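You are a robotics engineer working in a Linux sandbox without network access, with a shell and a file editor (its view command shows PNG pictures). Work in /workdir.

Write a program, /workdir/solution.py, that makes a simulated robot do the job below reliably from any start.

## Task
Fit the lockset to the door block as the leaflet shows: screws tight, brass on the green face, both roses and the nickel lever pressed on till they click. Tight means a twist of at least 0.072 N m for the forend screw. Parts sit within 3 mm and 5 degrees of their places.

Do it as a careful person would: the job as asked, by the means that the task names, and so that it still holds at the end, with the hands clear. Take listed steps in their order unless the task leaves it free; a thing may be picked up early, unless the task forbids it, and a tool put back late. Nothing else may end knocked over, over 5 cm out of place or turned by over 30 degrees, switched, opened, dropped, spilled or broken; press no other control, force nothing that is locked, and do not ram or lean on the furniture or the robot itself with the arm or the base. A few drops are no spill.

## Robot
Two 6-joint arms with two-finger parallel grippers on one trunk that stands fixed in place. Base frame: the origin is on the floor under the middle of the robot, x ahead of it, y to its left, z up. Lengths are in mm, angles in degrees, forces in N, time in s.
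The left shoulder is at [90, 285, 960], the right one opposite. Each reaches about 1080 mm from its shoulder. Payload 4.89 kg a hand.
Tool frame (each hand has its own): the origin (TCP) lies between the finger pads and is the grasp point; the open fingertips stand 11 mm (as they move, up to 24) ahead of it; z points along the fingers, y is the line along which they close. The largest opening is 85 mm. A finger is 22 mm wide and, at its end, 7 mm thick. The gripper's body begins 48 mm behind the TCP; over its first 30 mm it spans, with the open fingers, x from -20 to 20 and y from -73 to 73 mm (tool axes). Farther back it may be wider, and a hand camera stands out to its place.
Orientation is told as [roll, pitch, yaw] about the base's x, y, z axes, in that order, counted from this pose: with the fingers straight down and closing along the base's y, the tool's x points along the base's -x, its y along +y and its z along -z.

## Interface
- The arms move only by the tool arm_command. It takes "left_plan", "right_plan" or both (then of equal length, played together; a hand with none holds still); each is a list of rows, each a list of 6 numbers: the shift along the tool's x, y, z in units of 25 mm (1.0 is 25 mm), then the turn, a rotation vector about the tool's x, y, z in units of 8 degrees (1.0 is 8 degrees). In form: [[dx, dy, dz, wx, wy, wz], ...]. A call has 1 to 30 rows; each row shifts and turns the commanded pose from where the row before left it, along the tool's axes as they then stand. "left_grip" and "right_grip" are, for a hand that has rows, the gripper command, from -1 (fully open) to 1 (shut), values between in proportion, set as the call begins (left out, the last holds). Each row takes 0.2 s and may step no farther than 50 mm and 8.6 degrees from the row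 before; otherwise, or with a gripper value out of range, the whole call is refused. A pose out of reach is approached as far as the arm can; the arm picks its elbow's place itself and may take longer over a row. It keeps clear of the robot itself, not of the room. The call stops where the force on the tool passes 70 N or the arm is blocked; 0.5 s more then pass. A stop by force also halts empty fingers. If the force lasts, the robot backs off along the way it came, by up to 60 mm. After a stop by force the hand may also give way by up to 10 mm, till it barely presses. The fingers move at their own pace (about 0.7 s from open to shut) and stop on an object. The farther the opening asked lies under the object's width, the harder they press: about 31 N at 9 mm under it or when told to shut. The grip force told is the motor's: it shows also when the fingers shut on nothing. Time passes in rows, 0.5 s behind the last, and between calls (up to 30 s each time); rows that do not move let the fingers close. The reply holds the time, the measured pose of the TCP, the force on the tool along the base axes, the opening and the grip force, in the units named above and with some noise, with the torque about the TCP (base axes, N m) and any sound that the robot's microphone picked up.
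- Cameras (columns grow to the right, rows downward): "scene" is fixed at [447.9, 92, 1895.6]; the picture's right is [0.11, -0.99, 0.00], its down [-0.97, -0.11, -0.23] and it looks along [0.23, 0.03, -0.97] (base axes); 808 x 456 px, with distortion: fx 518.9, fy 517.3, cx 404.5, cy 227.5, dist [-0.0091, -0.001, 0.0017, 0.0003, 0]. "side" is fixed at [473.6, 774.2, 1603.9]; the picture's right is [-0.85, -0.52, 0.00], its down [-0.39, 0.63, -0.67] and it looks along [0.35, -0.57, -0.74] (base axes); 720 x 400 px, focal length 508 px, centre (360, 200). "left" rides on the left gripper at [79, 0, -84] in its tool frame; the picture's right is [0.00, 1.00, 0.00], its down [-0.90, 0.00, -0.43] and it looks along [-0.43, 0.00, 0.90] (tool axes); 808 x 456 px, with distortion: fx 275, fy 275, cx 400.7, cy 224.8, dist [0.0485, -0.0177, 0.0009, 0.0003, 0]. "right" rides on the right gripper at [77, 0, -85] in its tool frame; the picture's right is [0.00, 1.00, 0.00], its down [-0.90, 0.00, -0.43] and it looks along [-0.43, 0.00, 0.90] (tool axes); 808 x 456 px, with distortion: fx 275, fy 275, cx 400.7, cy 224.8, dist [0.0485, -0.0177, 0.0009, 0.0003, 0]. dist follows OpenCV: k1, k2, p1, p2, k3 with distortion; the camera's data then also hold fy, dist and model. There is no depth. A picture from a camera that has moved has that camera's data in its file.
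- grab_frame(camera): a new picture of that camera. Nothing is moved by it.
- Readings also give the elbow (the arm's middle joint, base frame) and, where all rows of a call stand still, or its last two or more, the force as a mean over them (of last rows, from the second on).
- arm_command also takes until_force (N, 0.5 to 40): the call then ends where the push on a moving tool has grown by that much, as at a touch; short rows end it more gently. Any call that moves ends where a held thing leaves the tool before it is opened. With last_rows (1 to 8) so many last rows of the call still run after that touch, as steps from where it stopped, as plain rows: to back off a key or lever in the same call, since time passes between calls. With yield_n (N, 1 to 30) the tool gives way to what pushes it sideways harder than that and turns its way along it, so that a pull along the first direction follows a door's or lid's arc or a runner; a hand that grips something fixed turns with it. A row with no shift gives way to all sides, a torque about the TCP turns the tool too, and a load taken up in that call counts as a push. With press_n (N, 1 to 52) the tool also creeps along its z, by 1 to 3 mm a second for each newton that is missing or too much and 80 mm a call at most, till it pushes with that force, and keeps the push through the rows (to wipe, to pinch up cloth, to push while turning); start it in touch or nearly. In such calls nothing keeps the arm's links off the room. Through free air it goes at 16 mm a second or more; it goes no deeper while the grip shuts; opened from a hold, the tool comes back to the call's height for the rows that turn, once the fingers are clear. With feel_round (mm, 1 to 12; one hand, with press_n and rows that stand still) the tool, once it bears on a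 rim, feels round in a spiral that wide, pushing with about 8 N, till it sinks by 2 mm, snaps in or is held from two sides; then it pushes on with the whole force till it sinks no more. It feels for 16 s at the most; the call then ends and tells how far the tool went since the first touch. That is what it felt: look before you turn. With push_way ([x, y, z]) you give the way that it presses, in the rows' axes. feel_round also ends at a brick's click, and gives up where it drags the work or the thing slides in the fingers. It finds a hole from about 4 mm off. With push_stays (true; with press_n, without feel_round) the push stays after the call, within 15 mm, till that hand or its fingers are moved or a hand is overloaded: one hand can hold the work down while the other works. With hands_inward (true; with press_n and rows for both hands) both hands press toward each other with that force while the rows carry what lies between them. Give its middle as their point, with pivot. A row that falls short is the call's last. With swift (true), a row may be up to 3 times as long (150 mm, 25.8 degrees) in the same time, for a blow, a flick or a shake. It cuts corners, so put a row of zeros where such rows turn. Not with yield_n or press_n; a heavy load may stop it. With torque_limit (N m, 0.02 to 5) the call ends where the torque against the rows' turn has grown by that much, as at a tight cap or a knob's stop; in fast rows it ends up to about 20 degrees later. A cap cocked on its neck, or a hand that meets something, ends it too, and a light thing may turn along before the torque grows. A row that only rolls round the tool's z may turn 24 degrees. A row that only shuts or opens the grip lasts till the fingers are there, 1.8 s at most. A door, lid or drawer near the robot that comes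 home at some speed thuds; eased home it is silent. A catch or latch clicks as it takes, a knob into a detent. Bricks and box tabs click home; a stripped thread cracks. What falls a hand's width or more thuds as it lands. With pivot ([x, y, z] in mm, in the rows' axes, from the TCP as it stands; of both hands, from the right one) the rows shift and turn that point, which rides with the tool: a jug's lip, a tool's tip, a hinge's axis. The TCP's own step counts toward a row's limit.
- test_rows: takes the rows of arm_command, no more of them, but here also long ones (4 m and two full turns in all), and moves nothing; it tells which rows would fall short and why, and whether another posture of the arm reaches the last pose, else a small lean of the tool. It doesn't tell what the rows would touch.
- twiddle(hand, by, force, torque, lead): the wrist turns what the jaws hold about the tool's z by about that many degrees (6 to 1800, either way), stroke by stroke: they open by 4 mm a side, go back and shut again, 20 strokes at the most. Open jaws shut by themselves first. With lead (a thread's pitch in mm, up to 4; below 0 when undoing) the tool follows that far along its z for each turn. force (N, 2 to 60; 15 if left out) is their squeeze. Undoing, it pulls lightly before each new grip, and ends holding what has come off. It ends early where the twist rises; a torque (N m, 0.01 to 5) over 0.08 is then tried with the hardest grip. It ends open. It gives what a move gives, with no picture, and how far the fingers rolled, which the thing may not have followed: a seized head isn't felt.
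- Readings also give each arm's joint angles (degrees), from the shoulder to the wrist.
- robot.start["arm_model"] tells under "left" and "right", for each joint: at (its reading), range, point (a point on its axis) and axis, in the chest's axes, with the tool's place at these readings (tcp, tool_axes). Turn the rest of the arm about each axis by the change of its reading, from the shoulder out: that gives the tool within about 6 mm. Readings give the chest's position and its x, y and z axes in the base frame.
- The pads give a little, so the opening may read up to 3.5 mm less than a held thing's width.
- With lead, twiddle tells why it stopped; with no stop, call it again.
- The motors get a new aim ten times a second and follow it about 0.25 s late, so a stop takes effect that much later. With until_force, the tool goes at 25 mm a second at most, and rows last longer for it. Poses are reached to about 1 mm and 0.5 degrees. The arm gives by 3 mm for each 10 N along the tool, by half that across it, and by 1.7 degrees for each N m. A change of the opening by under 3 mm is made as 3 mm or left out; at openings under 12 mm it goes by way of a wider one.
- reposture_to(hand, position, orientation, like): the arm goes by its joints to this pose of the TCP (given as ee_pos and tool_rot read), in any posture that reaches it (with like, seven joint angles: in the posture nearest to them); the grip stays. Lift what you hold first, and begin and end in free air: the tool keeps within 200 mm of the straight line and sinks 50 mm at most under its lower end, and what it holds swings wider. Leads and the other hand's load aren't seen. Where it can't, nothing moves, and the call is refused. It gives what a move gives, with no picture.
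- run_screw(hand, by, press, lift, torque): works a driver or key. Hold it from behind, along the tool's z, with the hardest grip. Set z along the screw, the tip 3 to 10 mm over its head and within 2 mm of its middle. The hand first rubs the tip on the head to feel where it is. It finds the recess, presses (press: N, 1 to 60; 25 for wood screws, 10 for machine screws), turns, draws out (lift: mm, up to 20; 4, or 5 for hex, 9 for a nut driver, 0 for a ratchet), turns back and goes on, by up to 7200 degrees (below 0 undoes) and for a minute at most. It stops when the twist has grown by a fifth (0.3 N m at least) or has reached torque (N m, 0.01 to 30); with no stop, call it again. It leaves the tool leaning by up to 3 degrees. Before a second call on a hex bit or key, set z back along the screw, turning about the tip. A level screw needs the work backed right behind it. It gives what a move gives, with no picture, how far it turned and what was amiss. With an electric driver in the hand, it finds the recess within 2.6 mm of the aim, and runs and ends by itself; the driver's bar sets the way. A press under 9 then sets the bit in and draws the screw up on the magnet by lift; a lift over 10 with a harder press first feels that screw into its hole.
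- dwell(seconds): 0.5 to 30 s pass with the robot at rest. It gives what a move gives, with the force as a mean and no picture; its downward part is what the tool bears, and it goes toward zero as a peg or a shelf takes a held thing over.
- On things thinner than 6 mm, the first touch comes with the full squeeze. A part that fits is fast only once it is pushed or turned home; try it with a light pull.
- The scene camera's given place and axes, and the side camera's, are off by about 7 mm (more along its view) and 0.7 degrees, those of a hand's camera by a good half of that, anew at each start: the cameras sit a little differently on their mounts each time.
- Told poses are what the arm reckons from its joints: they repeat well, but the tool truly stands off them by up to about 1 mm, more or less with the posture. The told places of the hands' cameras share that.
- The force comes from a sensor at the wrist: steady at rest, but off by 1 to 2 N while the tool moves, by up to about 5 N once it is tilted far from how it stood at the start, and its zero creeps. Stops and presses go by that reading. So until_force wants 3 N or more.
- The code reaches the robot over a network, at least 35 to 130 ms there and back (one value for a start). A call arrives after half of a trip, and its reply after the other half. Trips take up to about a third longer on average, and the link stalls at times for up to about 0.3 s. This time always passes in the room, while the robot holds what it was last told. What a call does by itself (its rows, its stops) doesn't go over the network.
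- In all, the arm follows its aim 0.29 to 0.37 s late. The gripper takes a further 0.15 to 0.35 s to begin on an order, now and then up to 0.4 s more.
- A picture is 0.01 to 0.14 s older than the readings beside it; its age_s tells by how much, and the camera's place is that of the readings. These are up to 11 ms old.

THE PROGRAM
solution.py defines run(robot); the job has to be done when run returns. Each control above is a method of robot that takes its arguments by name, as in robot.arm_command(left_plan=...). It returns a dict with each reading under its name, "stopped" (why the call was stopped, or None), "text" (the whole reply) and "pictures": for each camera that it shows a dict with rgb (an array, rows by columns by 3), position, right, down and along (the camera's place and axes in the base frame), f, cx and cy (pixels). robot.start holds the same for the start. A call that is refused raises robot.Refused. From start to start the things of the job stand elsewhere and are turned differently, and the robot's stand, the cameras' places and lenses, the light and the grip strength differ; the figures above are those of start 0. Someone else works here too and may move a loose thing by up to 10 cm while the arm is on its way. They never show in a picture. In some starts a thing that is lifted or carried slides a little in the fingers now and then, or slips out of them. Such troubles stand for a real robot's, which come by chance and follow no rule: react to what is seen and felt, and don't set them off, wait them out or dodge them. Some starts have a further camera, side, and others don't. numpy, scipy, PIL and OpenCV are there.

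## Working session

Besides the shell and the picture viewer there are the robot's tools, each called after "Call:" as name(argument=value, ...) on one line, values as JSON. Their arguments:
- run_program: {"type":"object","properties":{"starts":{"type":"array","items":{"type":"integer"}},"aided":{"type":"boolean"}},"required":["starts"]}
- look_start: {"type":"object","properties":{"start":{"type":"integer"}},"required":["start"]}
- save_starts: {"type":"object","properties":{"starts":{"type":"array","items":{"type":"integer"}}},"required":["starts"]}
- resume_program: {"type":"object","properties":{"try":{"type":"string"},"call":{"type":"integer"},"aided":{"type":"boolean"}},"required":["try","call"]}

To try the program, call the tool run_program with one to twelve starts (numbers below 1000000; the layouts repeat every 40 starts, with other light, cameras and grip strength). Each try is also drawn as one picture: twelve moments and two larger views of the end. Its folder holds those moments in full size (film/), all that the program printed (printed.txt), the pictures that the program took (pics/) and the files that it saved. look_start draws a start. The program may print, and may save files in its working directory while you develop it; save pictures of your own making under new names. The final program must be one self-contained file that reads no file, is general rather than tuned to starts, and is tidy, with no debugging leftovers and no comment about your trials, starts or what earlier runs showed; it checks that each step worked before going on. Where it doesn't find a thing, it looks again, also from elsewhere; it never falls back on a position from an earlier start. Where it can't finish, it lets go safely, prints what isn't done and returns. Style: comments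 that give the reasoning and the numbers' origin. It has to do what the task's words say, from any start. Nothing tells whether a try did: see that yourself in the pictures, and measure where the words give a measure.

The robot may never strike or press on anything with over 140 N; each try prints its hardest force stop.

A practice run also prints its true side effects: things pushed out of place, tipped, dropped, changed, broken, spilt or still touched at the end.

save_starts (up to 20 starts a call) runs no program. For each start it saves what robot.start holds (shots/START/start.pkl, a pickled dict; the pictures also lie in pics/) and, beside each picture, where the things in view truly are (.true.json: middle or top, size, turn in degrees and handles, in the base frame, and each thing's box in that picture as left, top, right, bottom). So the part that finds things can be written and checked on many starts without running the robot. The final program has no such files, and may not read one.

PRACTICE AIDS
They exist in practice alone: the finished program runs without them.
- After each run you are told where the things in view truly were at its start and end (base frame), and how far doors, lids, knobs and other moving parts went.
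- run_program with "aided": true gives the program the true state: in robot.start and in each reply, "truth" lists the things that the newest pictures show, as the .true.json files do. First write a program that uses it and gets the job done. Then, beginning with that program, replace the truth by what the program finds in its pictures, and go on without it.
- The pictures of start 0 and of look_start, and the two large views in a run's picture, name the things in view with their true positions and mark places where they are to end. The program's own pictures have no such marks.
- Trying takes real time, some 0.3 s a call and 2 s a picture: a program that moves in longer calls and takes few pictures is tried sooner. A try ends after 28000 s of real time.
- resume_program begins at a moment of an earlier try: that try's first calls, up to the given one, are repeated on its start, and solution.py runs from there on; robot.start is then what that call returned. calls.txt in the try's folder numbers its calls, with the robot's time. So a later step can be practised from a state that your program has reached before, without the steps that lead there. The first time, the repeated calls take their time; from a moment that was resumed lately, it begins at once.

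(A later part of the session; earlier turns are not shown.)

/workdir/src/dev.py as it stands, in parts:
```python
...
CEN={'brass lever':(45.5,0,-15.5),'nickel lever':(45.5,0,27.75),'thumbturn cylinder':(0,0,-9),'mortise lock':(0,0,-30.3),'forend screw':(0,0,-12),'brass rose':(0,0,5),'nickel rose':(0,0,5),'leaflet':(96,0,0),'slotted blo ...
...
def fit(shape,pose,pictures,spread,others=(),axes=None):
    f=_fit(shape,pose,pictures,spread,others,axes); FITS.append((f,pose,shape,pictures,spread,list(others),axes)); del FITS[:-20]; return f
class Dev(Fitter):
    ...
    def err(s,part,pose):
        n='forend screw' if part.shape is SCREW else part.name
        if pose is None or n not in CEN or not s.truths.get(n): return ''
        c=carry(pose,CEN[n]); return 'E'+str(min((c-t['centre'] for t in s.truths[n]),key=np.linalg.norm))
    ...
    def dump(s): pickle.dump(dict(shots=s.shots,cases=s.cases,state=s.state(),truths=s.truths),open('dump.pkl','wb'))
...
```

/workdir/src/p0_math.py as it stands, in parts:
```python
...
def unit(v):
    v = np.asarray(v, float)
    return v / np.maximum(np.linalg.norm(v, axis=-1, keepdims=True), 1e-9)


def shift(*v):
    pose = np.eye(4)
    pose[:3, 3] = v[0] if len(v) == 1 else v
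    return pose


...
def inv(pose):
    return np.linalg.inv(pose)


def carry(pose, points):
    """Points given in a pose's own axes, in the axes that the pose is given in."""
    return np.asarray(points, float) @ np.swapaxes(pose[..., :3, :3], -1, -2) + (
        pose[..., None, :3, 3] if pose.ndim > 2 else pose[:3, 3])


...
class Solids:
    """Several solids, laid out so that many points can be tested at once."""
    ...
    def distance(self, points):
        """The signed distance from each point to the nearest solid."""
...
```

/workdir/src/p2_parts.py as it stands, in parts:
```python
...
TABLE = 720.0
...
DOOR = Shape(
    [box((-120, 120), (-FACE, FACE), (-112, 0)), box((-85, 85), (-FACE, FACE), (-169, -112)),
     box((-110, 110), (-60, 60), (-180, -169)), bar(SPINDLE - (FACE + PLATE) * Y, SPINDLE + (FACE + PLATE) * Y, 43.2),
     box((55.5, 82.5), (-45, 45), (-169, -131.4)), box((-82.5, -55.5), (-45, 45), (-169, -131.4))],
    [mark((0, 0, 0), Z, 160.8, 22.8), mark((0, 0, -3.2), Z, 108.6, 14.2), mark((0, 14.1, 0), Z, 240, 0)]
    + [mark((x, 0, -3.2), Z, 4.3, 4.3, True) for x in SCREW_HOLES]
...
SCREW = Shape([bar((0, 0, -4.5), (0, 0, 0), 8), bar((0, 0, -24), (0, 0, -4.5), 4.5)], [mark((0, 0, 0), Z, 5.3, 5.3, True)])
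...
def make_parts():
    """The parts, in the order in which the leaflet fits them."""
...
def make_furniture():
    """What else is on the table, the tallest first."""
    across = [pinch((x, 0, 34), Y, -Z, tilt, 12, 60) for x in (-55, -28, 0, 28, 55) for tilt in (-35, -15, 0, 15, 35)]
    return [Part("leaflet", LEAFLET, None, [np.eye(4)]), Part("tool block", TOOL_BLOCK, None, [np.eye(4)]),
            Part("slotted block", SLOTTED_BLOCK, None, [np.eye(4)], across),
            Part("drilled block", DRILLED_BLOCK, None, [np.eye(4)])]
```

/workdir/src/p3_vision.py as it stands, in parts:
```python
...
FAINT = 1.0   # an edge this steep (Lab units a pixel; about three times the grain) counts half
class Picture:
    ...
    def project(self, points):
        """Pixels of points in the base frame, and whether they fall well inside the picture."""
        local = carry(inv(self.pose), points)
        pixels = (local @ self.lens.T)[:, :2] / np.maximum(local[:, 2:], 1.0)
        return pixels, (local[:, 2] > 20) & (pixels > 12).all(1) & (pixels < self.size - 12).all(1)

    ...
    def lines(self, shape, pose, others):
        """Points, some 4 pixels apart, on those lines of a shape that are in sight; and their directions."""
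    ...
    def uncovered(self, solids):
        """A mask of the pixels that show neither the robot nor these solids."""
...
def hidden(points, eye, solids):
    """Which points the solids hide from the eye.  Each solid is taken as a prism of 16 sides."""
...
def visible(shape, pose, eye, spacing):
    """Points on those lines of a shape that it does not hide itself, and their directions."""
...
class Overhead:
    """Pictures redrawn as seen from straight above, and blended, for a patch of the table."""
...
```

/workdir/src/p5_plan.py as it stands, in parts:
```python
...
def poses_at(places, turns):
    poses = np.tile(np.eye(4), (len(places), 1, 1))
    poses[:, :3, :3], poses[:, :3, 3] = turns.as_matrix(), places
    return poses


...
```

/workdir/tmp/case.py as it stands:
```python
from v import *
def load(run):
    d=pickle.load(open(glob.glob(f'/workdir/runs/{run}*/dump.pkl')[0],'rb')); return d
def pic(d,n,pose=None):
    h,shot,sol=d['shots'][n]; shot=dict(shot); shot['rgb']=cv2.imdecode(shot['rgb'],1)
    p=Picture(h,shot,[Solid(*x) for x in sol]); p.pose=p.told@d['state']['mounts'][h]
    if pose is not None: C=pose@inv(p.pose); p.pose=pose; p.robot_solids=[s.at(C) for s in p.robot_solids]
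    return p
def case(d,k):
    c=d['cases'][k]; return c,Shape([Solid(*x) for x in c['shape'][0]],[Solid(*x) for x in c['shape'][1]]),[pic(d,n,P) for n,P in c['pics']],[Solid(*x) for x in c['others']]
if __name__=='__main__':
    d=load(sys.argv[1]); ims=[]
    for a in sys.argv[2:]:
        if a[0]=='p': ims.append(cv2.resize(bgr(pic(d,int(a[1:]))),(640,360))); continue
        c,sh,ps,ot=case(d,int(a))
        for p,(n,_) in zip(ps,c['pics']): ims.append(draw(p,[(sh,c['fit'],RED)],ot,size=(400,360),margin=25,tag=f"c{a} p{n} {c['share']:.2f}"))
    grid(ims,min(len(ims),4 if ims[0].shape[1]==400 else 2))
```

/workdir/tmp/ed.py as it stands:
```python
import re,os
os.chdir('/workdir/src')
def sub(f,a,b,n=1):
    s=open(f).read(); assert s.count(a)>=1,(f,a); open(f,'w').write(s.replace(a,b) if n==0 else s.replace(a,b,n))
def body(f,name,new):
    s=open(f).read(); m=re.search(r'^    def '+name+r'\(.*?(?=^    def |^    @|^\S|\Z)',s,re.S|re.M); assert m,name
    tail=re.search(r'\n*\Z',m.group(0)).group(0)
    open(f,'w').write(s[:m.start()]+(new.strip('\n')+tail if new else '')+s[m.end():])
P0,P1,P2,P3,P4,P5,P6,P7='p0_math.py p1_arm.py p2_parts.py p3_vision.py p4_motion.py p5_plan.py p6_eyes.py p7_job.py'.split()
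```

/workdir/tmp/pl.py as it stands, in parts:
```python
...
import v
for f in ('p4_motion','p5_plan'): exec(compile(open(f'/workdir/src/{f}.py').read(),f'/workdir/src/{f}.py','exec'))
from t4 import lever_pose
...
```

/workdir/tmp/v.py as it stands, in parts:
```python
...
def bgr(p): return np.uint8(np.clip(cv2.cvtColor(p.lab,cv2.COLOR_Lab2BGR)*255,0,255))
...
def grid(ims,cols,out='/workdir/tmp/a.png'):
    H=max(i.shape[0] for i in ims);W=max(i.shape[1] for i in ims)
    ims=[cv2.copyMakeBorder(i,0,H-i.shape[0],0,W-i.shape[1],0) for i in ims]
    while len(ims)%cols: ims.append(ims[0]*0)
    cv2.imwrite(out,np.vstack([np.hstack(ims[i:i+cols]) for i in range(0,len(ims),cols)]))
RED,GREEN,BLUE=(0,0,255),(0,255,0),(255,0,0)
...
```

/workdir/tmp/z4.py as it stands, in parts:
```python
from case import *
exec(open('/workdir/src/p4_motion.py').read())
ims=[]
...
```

Call:
run_program(starts=[0,1,2,10,19], aided=true)

```text
start 0: the program ran to its end; ended at 371 s after 150 calls; force stops 0; side effects: none; picture: runs/043_start0/film.png
truly, at the start (base frame, mm): mortise lock middle [842.0, 338.0, 780.0], turned -79.0 degrees; brass lever middle [664.0, 379.0, 729.0], turned 12.0 degrees; thumbturn cylinder middle [620.0, 72.0, 757.0], turned 157.0 degrees; forend screw middle [749.0, -122.0, 723.0], turned -146.0 degrees; forend screw middle [746.0, 236.0, 723.0], turned 109.0 degrees; brass rose middle [661.0, 219.0, 725.0], turned -175.0 degrees; nickel rose middle [882.0, 12.0, 725.0], turned 80.0 degrees; nickel lever middle [690.0, -228.0, 729.0], turned -52.0 degrees; drilled block middle [680.0, -50.0, 729.0], turned -90.0 degrees; electric cross screwdriver middle [918.0, -172.0, 879.0], turned -69.0 degrees
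truly, at the end (base frame, mm): mortise lock middle [711.0, 515.0, 729.0], turned 46.0 degrees; brass lever middle [681.0, -2.0, 749.0], turned 54.0 degrees; thumbturn cylinder middle [620.0, 72.0, 757.0], turned 157.0 degrees; forend screw middle [753.0, -129.0, 723.0], turned -156.0 degrees; forend screw middle [746.0, 236.0, 723.0], turned 109.0 degrees; brass rose middle [733.0, -99.0, 738.0], turned -27.0 degrees; nickel rose middle [829.0, 43.0, 725.0], turned 74.0 degrees; nickel lever middle [775.0, -45.0, 729.0], turned -111.0 degrees; drilled block middle [679.0, -50.0, 729.0], turned -91.0 degrees; way bar (green end pushed in: it drives in; red: o middle [914.0, -174.0, 828.0], slid to 5.0 (shut -5.0, open 5.0); electric cross screwdriver middle [918.0, -172.0, 879.0], turned -69.0 degrees; tool block middle [934.0, -211.0, 755.0], turned -69.0 degrees; cross screwdriver middle [949.0, -250.0, 821.0], turned -69.0 degrees
truly, parts that move: way bar (green end pushed in: it drives in; red: o slides from -5 (shut) to 5 (open) mm: 5 at the start, 5 to 5 on the way, 5 at the end; electric cross screwdriver shaft turns from 0 (shut) to 360 (open) degrees: -0 at the start, -0 to -0 on the way, -0 at the end
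mortise lock [827.9 379.1 868.9] ([680.0, 497.0, 740.0], 84)
brass lever [656.4  13.2 809.4] ([680.0, -2.0, 748.0], 79)
nickel lever [723.8 -35.6 831. ] ([774.0, -45.0, 729.0], 90)
the right hand got no proper hold of the thumbturn cylinder
thumbturn cylinder [621.1  72.5 752.2] ([620.0, 72.0, 757.0], 0)
nickel rose [829.8  46.4 806.7] ([829.0, 43.0, 725.0], 0)
brass rose [708.8 -77.7 866.8] ([733.0, -99.0, 738.0], 149)
Traceback (most recent call last):
  File "solution.py", line 2162, in run
    ch=b.chain(p)[1]
       ~~~~~~~^^^
  File "solution.py", line 2110, in g
    try: r=f(s,*a,**k)
           ~^^^^^^^^^^
  File "solution.py", line 1267, in chain
    first = self.picks(part, part.pose if pose is None else pose, solids)
  File "solution.py", line 1249, in picks
    picks, poses = {}, pose @ part.shape.twins
                       ~~~~~^~~~~~~~~~~~~~~~~~
ValueError: matmul: Input operand 0 does not have enough dimensions (has 0, gufunc core with signature (n?,k),(k,m?)->(n?,m?) requires 1)

start 1: the program ran to its end; ended at 435 s after 186 calls; force stops 0; side effects: lk screw0 on the floor; picture: runs/043_start1/film.png
truly, at the start (base frame, mm): mortise lock middle [855.0, 77.0, 780.0], turned -82.0 degrees; brass lever middle [650.0, 178.0, 729.0], turned 5.0 degrees; thumbturn cylinder middle [753.0, -203.0, 757.0], turned -39.0 degrees; forend screw middle [789.0, -388.0, 723.0], turned -135.0 degrees; forend screw middle [729.0, -18.0, 723.0], turned -159.0 degrees; brass rose middle [929.0, -69.0, 725.0], turned 1.0 degrees; nickel rose middle [589.0, -145.0, 725.0], turned -114.0 degrees; nickel lever middle [690.0, -525.0, 729.0], turned -116.0 degrees; drilled block middle [680.0, -300.0, 729.0], turned -90.0 degrees; electric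 cross screwdriver middle [964.0, -339.0, 879.0], turned -73.0 degrees; way bar (green end pushed in: it drives in; red: o middle [959.0, -341.0, 828.0], slid to 5.0 (shut -5.0, open 5.0); cross screwdriver middle [990.0, -419.0, 821.0], turned -73.0 degrees; electric cross screwdriver shaft middle [964.0, -339.0, 775.0], turned to -0.0 degrees (shut 0.0, open 360.0)
truly, at the end (base frame, mm): mortise lock middle [960.0, 3.0, 748.0], turned 155.0 degrees; brass lever middle [657.0, -291.0, 740.0], turned 26.0 degrees; thumbturn cylinder middle [702.0, -204.0, 757.0], turned -48.0 degrees; forend screw middle [544.0, -160.0, 3.0], turned 152.0 degrees; forend screw middle [681.0, -40.0, 723.0], turned -35.0 degrees; brass rose middle [929.0, -69.0, 725.0], turned 1.0 degrees; nickel rose middle [774.0, -186.0, 735.0], turned -149.0 degrees; nickel lever middle [934.0, -211.0, 729.0], turned 75.0 degrees; drilled block middle [680.0, -300.0, 729.0], turned -89.0 degrees; electric cross screwdriver middle [966.0, -345.0, 879.0], turned -72.0 degrees; way bar (green end pushed in: it drives in; red: o middle [961.0, -346.0, 828.0], slid to 5.0 (shut -5.0, open 5.0); cross screwdriver middle [992.0, -426.0, 821.0], turned -72.0 degrees; tool block middle [979.0, -384.0, 755.0], turned -72.0 degrees
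truly, parts that move: way bar (green end pushed in: it drives in; red: o slides from -5 (shut) to 5 (open) mm: 5 at the start, 5 to 5 on the way, 5 at the end; electric cross screwdriver shaft turns from 0 (shut) to 360 (open) degrees: -0 at the start, -0 to -0 on the way, -0 at the end
mortise lock [848.9  46.9 882.4] ([960.0, 3.0, 748.0], 117)
brass lever [ 654.5 -244.8  832.3] ([662.0, -293.0, 741.0], 92)
nickel lever [ 849.  -133.8  968.9] ([934.0, -211.0, 729.0], 90)
thumbturn cylinder [ 695.6 -201.2  806.6] ([702.0, -204.0, 757.0], 0)
nickel rose [ 764.9 -200.6  862. ] ([774.0, -186.0, 735.0], 23)
no hand can get at the brass rose
brass rose [929.7 -69.8 724.2] ([929.0, -69.0, 725.0], 0)
far forend screw [675.7 -51.5 865.7] ([681.0, -40.0, 723.0], 83)
near forend screw [ 639.5 -334.8  865.7] ([544.0, -160.0, 3.0], 83)

start 2: the program ran to its end; ended at 257 s after 97 calls; force stops 0; side effects: none; picture: runs/043_start2/film.png
truly, at the start (base frame, mm): mortise lock middle [861.0, 215.0, 780.0], turned -92.0 degrees; brass lever middle [705.0, 365.0, 729.0], turned 0.0 degrees; thumbturn cylinder middle [756.0, -111.0, 757.0], turned -23.0 degrees; forend screw middle [650.0, 191.0, 723.0], turned 75.0 degrees; forend screw middle [683.0, 184.0, 723.0], turned 150.0 degrees; brass rose middle [930.0, 421.0, 725.0], turned -124.0 degrees; nickel rose middle [617.0, 23.0, 725.0], turned -92.0 degrees; nickel lever middle [672.0, -291.0, 729.0], turned -80.0 degrees
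truly, at the end (base frame, mm): mortise lock middle [1122.0, 20.0, 729.0], turned 87.0 degrees; brass lever middle [675.0, -96.0, 745.0], turned 114.0 degrees; thumbturn cylinder middle [798.0, -122.0, 732.0], turned -15.0 degrees; forend screw middle [650.0, 191.0, 723.0], turned 75.0 degrees; forend screw middle [683.0, 184.0, 723.0], turned 150.0 degrees; brass rose middle [930.0, 421.0, 725.0], turned -124.0 degrees; nickel rose middle [617.0, 23.0, 725.0], turned -92.0 degrees; nickel lever middle [771.0, -81.0, 739.0], turned -75.0 degrees; drilled block middle [672.0, -101.0, 729.0], turned -84.0 degrees; way bar (green end pushed in: it drives in; red: o middle [840.0, -243.0, 828.0], slid to 5.0 (shut -5.0, open 5.0); electric cross screwdriver middle [844.0, -244.0, 879.0], turned -103.0 degrees; tool block middle [835.0, -286.0, 755.0], turned -103.0 degrees; cross screwdriver middle [826.0, -326.0, 821.0], turned -103.0 degrees; slotted block middle [861.0, 215.0, 742.0], turned -92.0 degrees
truly, parts that move: way bar (green end pushed in: it drives in; red: o slides from -5 (shut) to 5 (open) mm: 5 at the start, 5 to 5 on the way, 5 at the end; electric cross screwdriver shaft turns from 0 (shut) to 360 (open) degrees: -0 at the start, -0 to -0 on the way, -0 at the end
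the mortise lock has slipped out of the left hand
mortise lock [777.1 -62.7 943. ] ([1122.0, 20.0, 729.0], 87)
brass lever [708.1 -55.  950.6] ([675.0, -95.0, 745.0], 75)
nickel lever [704.1 -79.1 832.8] ([771.0, -81.0, 739.0], 88)
Traceback (most recent call last):
  File "solution.py", line 2162, in run
    ch=b.chain(p)[1]
       ~~~~~~~^^^
  File "solution.py", line 2110, in g
    try: r=f(s,*a,**k)
           ~^^^^^^^^^^
  File "solution.py", line 1267, in chain
    first = self.picks(part, part.pose if pose is None else pose, solids)
  File "solution.py", line 1249, in picks
    picks, poses = {}, pose @ part.shape.twins
                       ~~~~~^~~~~~~~~~~~~~~~~~
ValueError: matmul: Input operand 0 does not have enough dimensions (has 0, gufunc core with signature (n?,k),(k,m?)->(n?,m?) requires 1)

start 10: the program ran to its end; ended at 420 s after 180 calls; force stops 0; side effects: lk cylinder was dropped, not set down; lk lever in was dropped, not set down; lk case was dropped, not set down; picture: runs/043_start10/film.png
truly, at the start (base frame, mm): mortise lock middle [802.0, 241.0, 780.0], turned -96.0 degrees; brass lever middle [642.0, 288.0, 729.0], turned 7.0 degrees; thumbturn cylinder middle [573.0, -145.0, 757.0], turned -143.0 degrees; forend screw middle [824.0, -162.0, 723.0], turned -85.0 degrees; forend screw middle [574.0, -315.0, 723.0], turned 173.0 degrees; brass rose middle [822.0, 382.0, 725.0], turned -20.0 degrees; nickel rose middle [781.0, -73.0, 725.0], turned 104.0 degrees; nickel lever middle [777.0, -308.0, 729.0], turned -73.0 degrees
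truly, at the end (base frame, mm): mortise lock middle [725.0, -158.0, 738.0], turned -139.0 degrees; brass lever middle [772.0, 408.0, 732.0], turned 84.0 degrees; thumbturn cylinder middle [717.0, -86.0, 732.0], turned 15.0 degrees; forend screw middle [878.0, -113.0, 723.0], turned 92.0 degrees; forend screw middle [576.0, -198.0, 733.0], turned 50.0 degrees; brass rose middle [821.0, 389.0, 725.0], turned -20.0 degrees; nickel rose middle [585.0, -210.0, 737.0], turned 71.0 degrees; nickel lever middle [672.0, -141.0, 757.0], turned -44.0 degrees; drilled block middle [626.0, -155.0, 729.0], turned -90.0 degrees; cross screwdriver middle [907.0, -265.0, 821.0], turned -102.0 degrees; electric cross screwdriver middle [924.0, -183.0, 879.0], turned -102.0 degrees; way bar (green end pushed in: it drives in; red: o middle [919.0, -182.0, 828.0], slid to 5.0 (shut -5.0, open 5.0); tool block middle [916.0, -225.0, 755.0], turned -102.0 degrees; electric cross screwdriver shaft middle [925.0, -183.0, 775.0], turned to -0.0 degrees (shut 0.0, open 360.0)
truly, parts that move: way bar (green end pushed in: it drives in; red: o slides from -5 (shut) to 5 (open) mm: 5 at the start, 5 to 5 on the way, 5 at the end; electric cross screwdriver shaft turns from 0 (shut) to 360 (open) degrees: -0 at the start, -0 to -0 on the way, -0 at the end
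mortise lock [705.    0.7 927.2] ([719.0, -147.0, 738.0], 84)
brass lever [852.7 259.3 882.4] ([772.0, 408.0, 732.0], 97)
nickel lever [ 660.8 -136.9  887.5] ([670.0, -132.0, 758.0], 87)
thumbturn cylinder [667.4 -41.1 890.3] ([717.0, -86.0, 732.0], 85)
nickel rose [ 660.  -191.6  860.3] ([589.0, -209.0, 738.0], 146)
no hand can get at the brass rose
brass rose [822.1 384.2 725.3] ([821.0, 389.0, 725.0], 0)
far forend screw [778.4 -47.5 928.6] ([878.0, -113.0, 723.0], 83)
near forend screw [ 606.4 -211.8  823. ] ([576.0, -198.0, 733.0], 103)

start 19: the program ran to its end; ended at 196 s after 81 calls; force stops 0; side effects: lk lever out on the floor; picture: runs/043_start19/film.png
truly, at the start (base frame, mm): mortise lock middle [873.0, 268.0, 780.0], turned -110.0 degrees; brass lever middle [651.0, 320.0, 729.0], turned 0.0 degrees; thumbturn cylinder middle [611.0, 79.0, 757.0], turned 179.0 degrees; forend screw middle [725.0, -59.0, 723.0], turned 165.0 degrees; forend screw middle [804.0, -313.0, 723.0], turned -85.0 degrees; brass rose middle [869.0, 503.0, 725.0], turned 102.0 degrees; nickel rose middle [821.0, -66.0, 725.0], turned -163.0 degrees; nickel lever middle [697.0, -272.0, 729.0], turned -72.0 degrees; drilled block middle [680.0, -100.0, 729.0], turned -90.0 degrees
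truly, at the end (base frame, mm): mortise lock middle [712.0, 214.0, 729.0], turned -86.0 degrees; brass lever middle [367.0, -2.0, 9.0], turned -92.0 degrees; thumbturn cylinder middle [611.0, 79.0, 757.0], turned 179.0 degrees; forend screw middle [725.0, -59.0, 723.0], turned 165.0 degrees; forend screw middle [804.0, -313.0, 723.0], turned -85.0 degrees; brass rose middle [869.0, 503.0, 725.0], turned 102.0 degrees; nickel rose middle [821.0, -66.0, 725.0], turned -163.0 degrees; nickel lever middle [697.0, -272.0, 729.0], turned -72.0 degrees; drilled block middle [680.0, -100.0, 729.0], turned -90.0 degrees; cross screwdriver middle [914.0, -273.0, 821.0], turned -114.0 degrees; tool block middle [930.0, -235.0, 755.0], turned -114.0 degrees; way bar (green end pushed in: it drives in; red: o middle [942.0, -194.0, 828.0], slid to 5.0 (shut -5.0, open 5.0); electric cross screwdriver shaft middle [947.0, -196.0, 775.0], turned to -0.0 degrees (shut 0.0, open 360.0); electric cross screwdriver middle [946.0, -196.0, 879.0], turned -114.0 degrees
truly, parts that move: way bar (green end pushed in: it drives in; red: o slides from -5 (shut) to 5 (open) mm: 5 at the start, 5 to 5 on the way, 5 at the end; electric cross screwdriver shaft turns from 0 (shut) to 360 (open) degrees: -0 at the start, -0 to -0 on the way, -0 at the end
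mortise lock [712.7 164.4 817.8] ([711.0, 214.0, 729.0], 87)
brass lever [647.7 132.3 913. ] ([367.0, -2.0, 9.0], 90)
Traceback (most recent call last):
  File "solution.py", line 2163, in run
    if b.take(p,*(ch[0] if ch else b.any_pick(p))): break
       ~~~~~~^^^^^^^^^^^^^^^^^^^^^^^^^^^^^^^^^^^^^
  File "solution.py", line 2110, in g
    try: r=f(s,*a,**k)
           ~^^^^^^^^^^
  File "solution.py", line 1678, in take
    self.review(pictures, but=part)
    ~~~~~~~~~~~^^^^^^^^^^^^^^^^^^^^
  File "solution.py", line 1556, in review
    seen = self.refit(part, pictures)
  File "solution.py", line 2110, in g
    try: r=f(s,*a,**k)
           ~^^^^^^^^^^
  File "solution.py", line 1545, in refit
    for elsewhere in candidates(part.shape, part.rests, pictures, others, patch, part.brass)[:1]:
                     ~~~~~~~~~~^^^^^^^^^^^^^^^^^^^^^^^^^^^^^^^^^^^^^^^^^^^^^^^^^^^^^^^^^^^^^
  File "solution.py", line 2133, in candidates
    r=_cand(shape,*a,**k); log('cand',[f'{f.share:.2f}@{carry(f.pose,shape.middle)[:2].round()}' for f in r[:4]]); return r
  File "solution.py", line 852, in candidates
    overhead = Overhead(pictures, *patch, others, 1.5 if shape is SCREW else 2.0)
  File "solution.py", line 727, in __init__
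    self.views = [(picture, picture.uncovered(list(others))) for picture in pictures]
                            ~~~~~~~~~~~~~~~~~^^^^^^^^^^^^^^
  File "solution.py", line 551, in uncovered
    local = carry(inv(self.pose), outline(solid, self.pose[:3, 3], 8.0, ends=True)[0])
                                  ~~~~~~~^^^^^^^^^^^^^^^^^^^^^^^^^^^^^^^^^^^^^^^^^
  File "solution.py", line 595, in outline
    points.append(np.c_[np.tile(place, (count, 1)), ((np.arange(count) + 0.5) / count - 0.5) * height])
                        ~~~~~~~^^^^^^^^^^^^^^^^^^^
ValueError: negative dimensions are not allowed
```

```bash
cd /workdir
cat > tmp/strays.py <<'E'
class Strays:
    """The edges in some pictures that nothing known accounts for: among them, a thing that has fallen is sought."""

    def __init__(self, pictures, plain, busy):
        """plain are the shapes and poses of things that it may lie on; busy are solids to be masked altogether."""
        self.pictures, self.maps, self.sums = pictures, [], []
        self.others = busy + [s for shape, pose in plain for s in shape.at(pose)]
        for picture in pictures:
            grain = Overhead.grain(picture.lab)
            angle, strength = np.arctan2(grain[..., 1], grain[..., 0]) / 2, np.linalg.norm(grain, axis=2)
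            steep = 150 * FAINT * np.sqrt(strength / (1.001 - strength))
            edges = cv2.Canny(np.int16(-steep * np.sin(angle)), np.int16(steep * np.cos(angle)), 130, 220, L2gradient=True) > 0
            free = np.uint8(picture.uncovered(busy))
            for shape, pose in plain:
                for pixel in picture.project(picture.lines(shape, pose, busy)[0])[0]:
                    cv2.circle(free, np.int32(pixel.round()), 3, 0, -1)
            edges &= free > 0
            self.sums.append(cv2.integral(np.uint8(edges)))
            self.maps.append(np.array([cv2.distanceTransform(np.uint8(
                ~edges | (np.cos(2 * angle - k * math.pi / 4) < 0.75)), cv2.DIST_L2, 3) for k in range(8)]))

    def plenty(self, spots, radius):
        """How much stray edge the pictures show round each of these spots."""
        total, count = 0, 0.5
        for picture, sums in zip(self.pictures, self.sums):
            pixels, seen = picture.project(spots)
            seen[seen] = ~hidden(spots[seen], picture.pose[:3, 3], self.others + picture.robot_solids)
            reach = radius * picture.lens[0, 0] / np.maximum(carry(inv(picture.pose), spots)[:, 2:], 20)
            (x0, y0), (x1, y1) = (np.clip(pixels + side * reach, 0, picture.size).astype(int).T for side in (-1, 1))
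            total = total + seen * np.sqrt((sums[y1, x1] - sums[y0, x1] - sums[y1, x0] + sums[y0, x0]) / reach[:, 0])
            count = count + seen
        return total / count

    def worth(self, shape, poses, blur):
        """How much of its lines a shape has within about blur millimetres of stray edges, at each of these poses."""
        ways, points, alongs, lengths = outlooks(shape)
        total = 0
        for picture, distances in zip(self.pictures, self.maps):
            local = np.float32(inv(picture.pose) @ poses)
            middles, turns = carry(local, shape.middle[None])[:, 0], np.swapaxes(local[:, :3, :3], 1, 2)
            k = (np.float32((turns @ -middles[..., None])[..., 0]) @ ways.T).argmax(1)
            at, along = points[k] @ turns + local[:, None, :3, 3], alongs[k] @ turns
            depth = np.maximum(at[..., 2], 20)
            x, y = at[..., 0] / depth, at[..., 1] / depth
            bins = np.rint(np.arctan2(along[..., 1] - y * along[..., 2], along[..., 0] - x * along[..., 2]) * (8 / math.pi))
            f, centre = picture.lens[0, 0], picture.lens[:2, 2] + 0.5
            off = distances[bins.astype(int) % 8, np.clip(y * f + centre[1], 0, picture.size[1] - 1).astype(int),
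                            np.clip(x * f + centre[0], 0, picture.size[0] - 1).astype(int)]
            total = total + np.maximum(1 - off / (1 + blur * f / depth), 0).mean(1) * lengths[k]
        return total

    def search(self, shape, spots):
        """Poses of a shape, turned anyhow and with its middle near one of these spots, that fit the stray edges."""
        rng, solid = np.random.default_rng(0), Solids(self.others)
        spots = spots[solid.distance(spots) > 0]
        chance = self.plenty(spots, 0.7 * shape.radius) ** 6 + 1e-9
        count, blur = 60000, shape.radius / 6
        poses = poses_at(rng.choice(spots, count, p=chance / chance.sum()) + rng.normal(0, 4, (count, 3)),
                         Rotation.random(count, random_state=rng)) @ shift(-shape.middle)
        balls = shape.balls[::1 + len(shape.balls) // 30]
        for keep, tries in ((600, 0), (600, 20), (300, 30), (150, 40), (80, 50), (40, 60)):
            if tries:
                steps = rng.normal(0, 0.45 * blur, (len(poses), tries, 6)) * np.repeat([1, 1.5 / shape.radius], 3)
                steps[:, 0] = 0
                steps = steps.reshape(-1, 6)
                poses = np.repeat(poses, tries, 0) @ shift(shape.middle) @ poses_at(
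                    steps[:, :3], Rotation.from_rotvec(steps[:, 3:])) @ shift(-shape.middle)
            worth = np.concatenate([self.worth(shape, some, blur) for some in np.array_split(poses, 1 + len(poses) // 3000)])
            sunk = np.maximum(TABLE - (carry(poses, balls[:, :3])[..., 2] - balls[:, 3]).min(1), 0)
            worth = (worth * np.exp(-0.5 * (sunk / blur / 2) ** 2)).reshape(-1, tries or 1)
            best = np.argsort(-worth.max(1))[:keep]
            poses = poses.reshape(*worth.shape, 4, 4)[best, worth.argmax(1)[best]]
            blur = max(blur * 0.72, 1.5) if tries else blur
        return poses


@functools.cache
def outlooks(shape):
    """For many ways to look at a shape: 40 points on the lines in sight, their directions, and a weight for their length."""
    ways = unit(np.random.default_rng(0).normal(size=(250, 3)))
    points, alongs, lengths = [], [], []
    for way in ways:
        at, along = visible(shape, np.eye(4), shape.middle + 350 * way, shape.radius / 25)
        length = np.cumsum(np.linalg.norm(np.cross(along, way), axis=1))
        some = np.searchsorted(length, (np.arange(40) + 0.5) / 40 * length[-1])
        points.append(at[some]), alongs.append(along[some]), lengths.append(length[-1])
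    return np.float32(ways), np.float32(points), np.float32(alongs), np.sqrt(np.divide(lengths, max(lengths)))
E
cat > tmp/dr.py <<'E'
from case import *
for f in ('p4_motion','p5_plan'): exec(compile(open(f'/workdir/src/{f}.py').read(),f'/workdir/src/{f}.py','exec'))
if 'Strays' not in globals(): exec(open('/workdir/tmp/strays.py').read())
PARTS=make_parts()+make_furniture()
def cases():
    out=[]
    for f in sorted(glob.glob('/workdir/runs/043*/drops.pkl')):
        run=f.split('/')[-2]; d=load(run+'/..'*0) if 0 else pickle.load(open(f.replace('drops','dump'),'rb'))
        for e in pickle.load(open(f,'rb')):
            if e['truth'] and e['truth']['centre'][2]>700: out.append((run,d,e['i'],e['pics'],e['truth'],e['state'],e['lost'],e.get('flat')))
    d=load('037_start4'); out.append(('037_4',d,3,[40,41,42],d['truths']['nickel rose'][0],d['state'],np.array([738,-95,820]),None))
    d=load('036_start3'); out.append(('036_3',d,0,[19,20,21],d['truths']['mortise lock'][0],d['state'],np.array([738,180,820]),None))
    return out
def scene(st,i):
    plain=[(DOOR,st['door'])]; busy=[]
    for k,(p,v) in enumerate(zip(PARTS,st['parts'])):
        if k!=i and v[0] is not None:
            if k>=10: plain.append((p.shape,v[0]))
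            else: busy+=p.shape.at(v[0])
    return plain,busy
if __name__=='__main__':
    C=cases(); ims=[]
    for k in [int(a) for a in sys.argv[1:]] or range(len(C)):
        run,d,i,ns,t,st,lost,flat=C[k]; p=PARTS[i]; t0=time.time()
        if p.shape is SCREW: continue
        pics=[pic(d,n) for n in ns]; plain,busy=scene(st,i)
        S=Strays(pics,plain,busy)
        spots=np.array([(lost[0]+x,lost[1]+y,TABLE+z) for x in range(-250,251,10) for y in range(-250,251,10) for z in (8,22,38)],float)
        poses=S.search(p.shape,spots); t1=time.time()
        cen=CEN[p.name]; err=lambda P: np.linalg.norm(carry(P,cen)-t['centre'])
        fits=[]; dist=[]
        for P in poses:
            if len(dist)<8 and all(min(np.abs(carry(P@tw,p.shape.balls[:,:3])-carry(Q,p.shape.balls[:,:3])).max() for tw in p.shape.twins)>8 for Q in dist): dist.append(P)
        for P in dist: fits.append(fit(p.shape,P,pics,(3,3,3,4,4,4),S.others,shift(carry(P,p.shape.middle))))
        b=max(fits,key=lambda f:f.share)
        print(k,run[4:],p.name[:10],'flat' if flat else '    ',t['tilt'],'rank',[j for j,P in enumerate(poses) if err(P)<6][:1],' '.join(f'{f.share:.2f}/{err(f.pose):.0f}' for f in sorted(fits,key=lambda f:-f.share)[:4]),f'{t1-t0:.1f}s {time.time()-t1:.1f}s',flush=True)
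        if sys.argv[1:]:
            for q,m in zip(pics,S.maps):
                u=q.project(np.array([t['centre']],float))[0][0]; im=bgr(q); im[m.min(0)==0]=(255,255,0); s=1.8
                im=cv2.warpAffine(im,np.float32([[s,0,200-u[0]*s],[0,s,150-u[1]*s]]),(400,300))
                for v in (q.project(q.lines(p.shape,b.pose,[])[0])[0]-u)*s+(200,150): cv2.circle(im,np.int32(v),1,RED,-1)
                ims.append(im)
    if ims: grid(ims,3)
E
cd tmp; python dr.py
```

```text
0 start0 mortise lo      84 rank [0] 0.78/1 0.78/1 0.78/1 0.78/1 1.9s 0.6s
1 start0 brass leve      79 rank [] 0.75/1 0.61/11 0.57/90 0.52/74 1.9s 0.5s
2 start0 nickel lev      90 rank [] 0.77/145 0.63/144 0.59/179 0.57/124 1.3s 0.3s
3 start0 thumbturn       0 rank [] 0.57/230 0.53/225 0.52/262 0.51/265 1.7s 0.4s
4 start0 nickel ros flat 0 rank [0] 0.91/2 0.91/1 0.67/7 0.67/6 1.4s 0.4s
5 start0 brass rose      149 rank [0] 0.69/2 0.68/7 0.65/2 0.59/3 1.3s 0.3s
6 start1 mortise lo      117 rank [11] 0.56/364 0.50/361 0.50/369 0.47/365 1.5s 0.5s
7 start1 brass leve      92 rank [] 0.60/69 0.48/100 0.47/109 0.46/113 1.3s 0.5s
8 start1 nickel lev flat 90 rank [0] 0.73/2 0.67/5 0.64/10 0.61/2 1.3s 0.4s
9 start1 thumbturn       0 rank [] 0.46/144 0.45/141 0.45/140 0.44/129 1.4s 0.5s
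10 start1 nickel ros      23 rank [0] 0.73/0 0.53/125 0.48/135 0.48/1 1.5s 0.4s
11 start1 brass rose      0 rank [0] 0.91/2 0.90/2 0.90/2 0.59/2 1.4s 0.2s
13 start10 mortise lo      84 rank [0] 0.75/1 0.75/1 0.75/1 0.75/1 1.4s 0.6s
14 start10 brass leve      97 rank [0] 0.81/1 0.81/1 0.81/1 0.81/1 2.0s 0.5s
15 start10 nickel lev      87 rank [3] 0.68/2 0.61/19 0.61/260 0.58/5 1.2s 0.3s
16 start10 thumbturn       85 rank [0] 0.64/290 0.63/2 0.62/294 0.54/285 1.2s 0.3s
17 start10 nickel ros      146 rank [0] 0.78/1 0.77/1 0.75/5 0.69/3 1.2s 0.2s
18 start10 brass rose      0 rank [0] 0.72/1 0.56/43 0.54/26 0.54/28 1.1s 0.3s
21 start19 mortise lo flat 87 rank [] 0.75/1 0.46/13 0.37/266 0.37/189 1.4s 0.5s
22 start2 mortise lo flat 87 rank [] 0.56/565 0.54/538 0.53/499 0.53/545 1.2s 0.5s
23 start2 brass leve      75 rank [] 0.47/162 0.44/150 0.44/169 0.43/149 1.9s 0.6s
24 start2 nickel lev      88 rank [] 0.64/56 0.52/54 0.52/54 0.48/207 1.4s 0.3s
25 4 nickel ros      34 rank [0] 0.73/1 0.55/214 0.53/219 0.52/219 1.2s 0.3s
26 3 mortise lo      50 rank [0] 0.76/2 0.76/2 0.76/2 0.76/2 1.6s 0.6s
```

```bash
cd /workdir/tmp; python dr.py 6 7 9 23 24 2 | cut -c1-60
```

```text
6 start1 mortise lo      117 rank [11] 0.56/364 0.50/361 0.5
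7 start1 brass leve      92 rank [] 0.60/69 0.48/100 0.47/10
9 start1 thumbturn       0 rank [] 0.46/144 0.45/141 0.45/14
23 start2 brass leve      75 rank [] 0.47/162 0.44/150 0.44/
24 start2 nickel lev      88 rank [] 0.64/56 0.52/54 0.52/54
2 start0 nickel lev      90 rank [] 0.77/145 0.63/144 0.59/1
```

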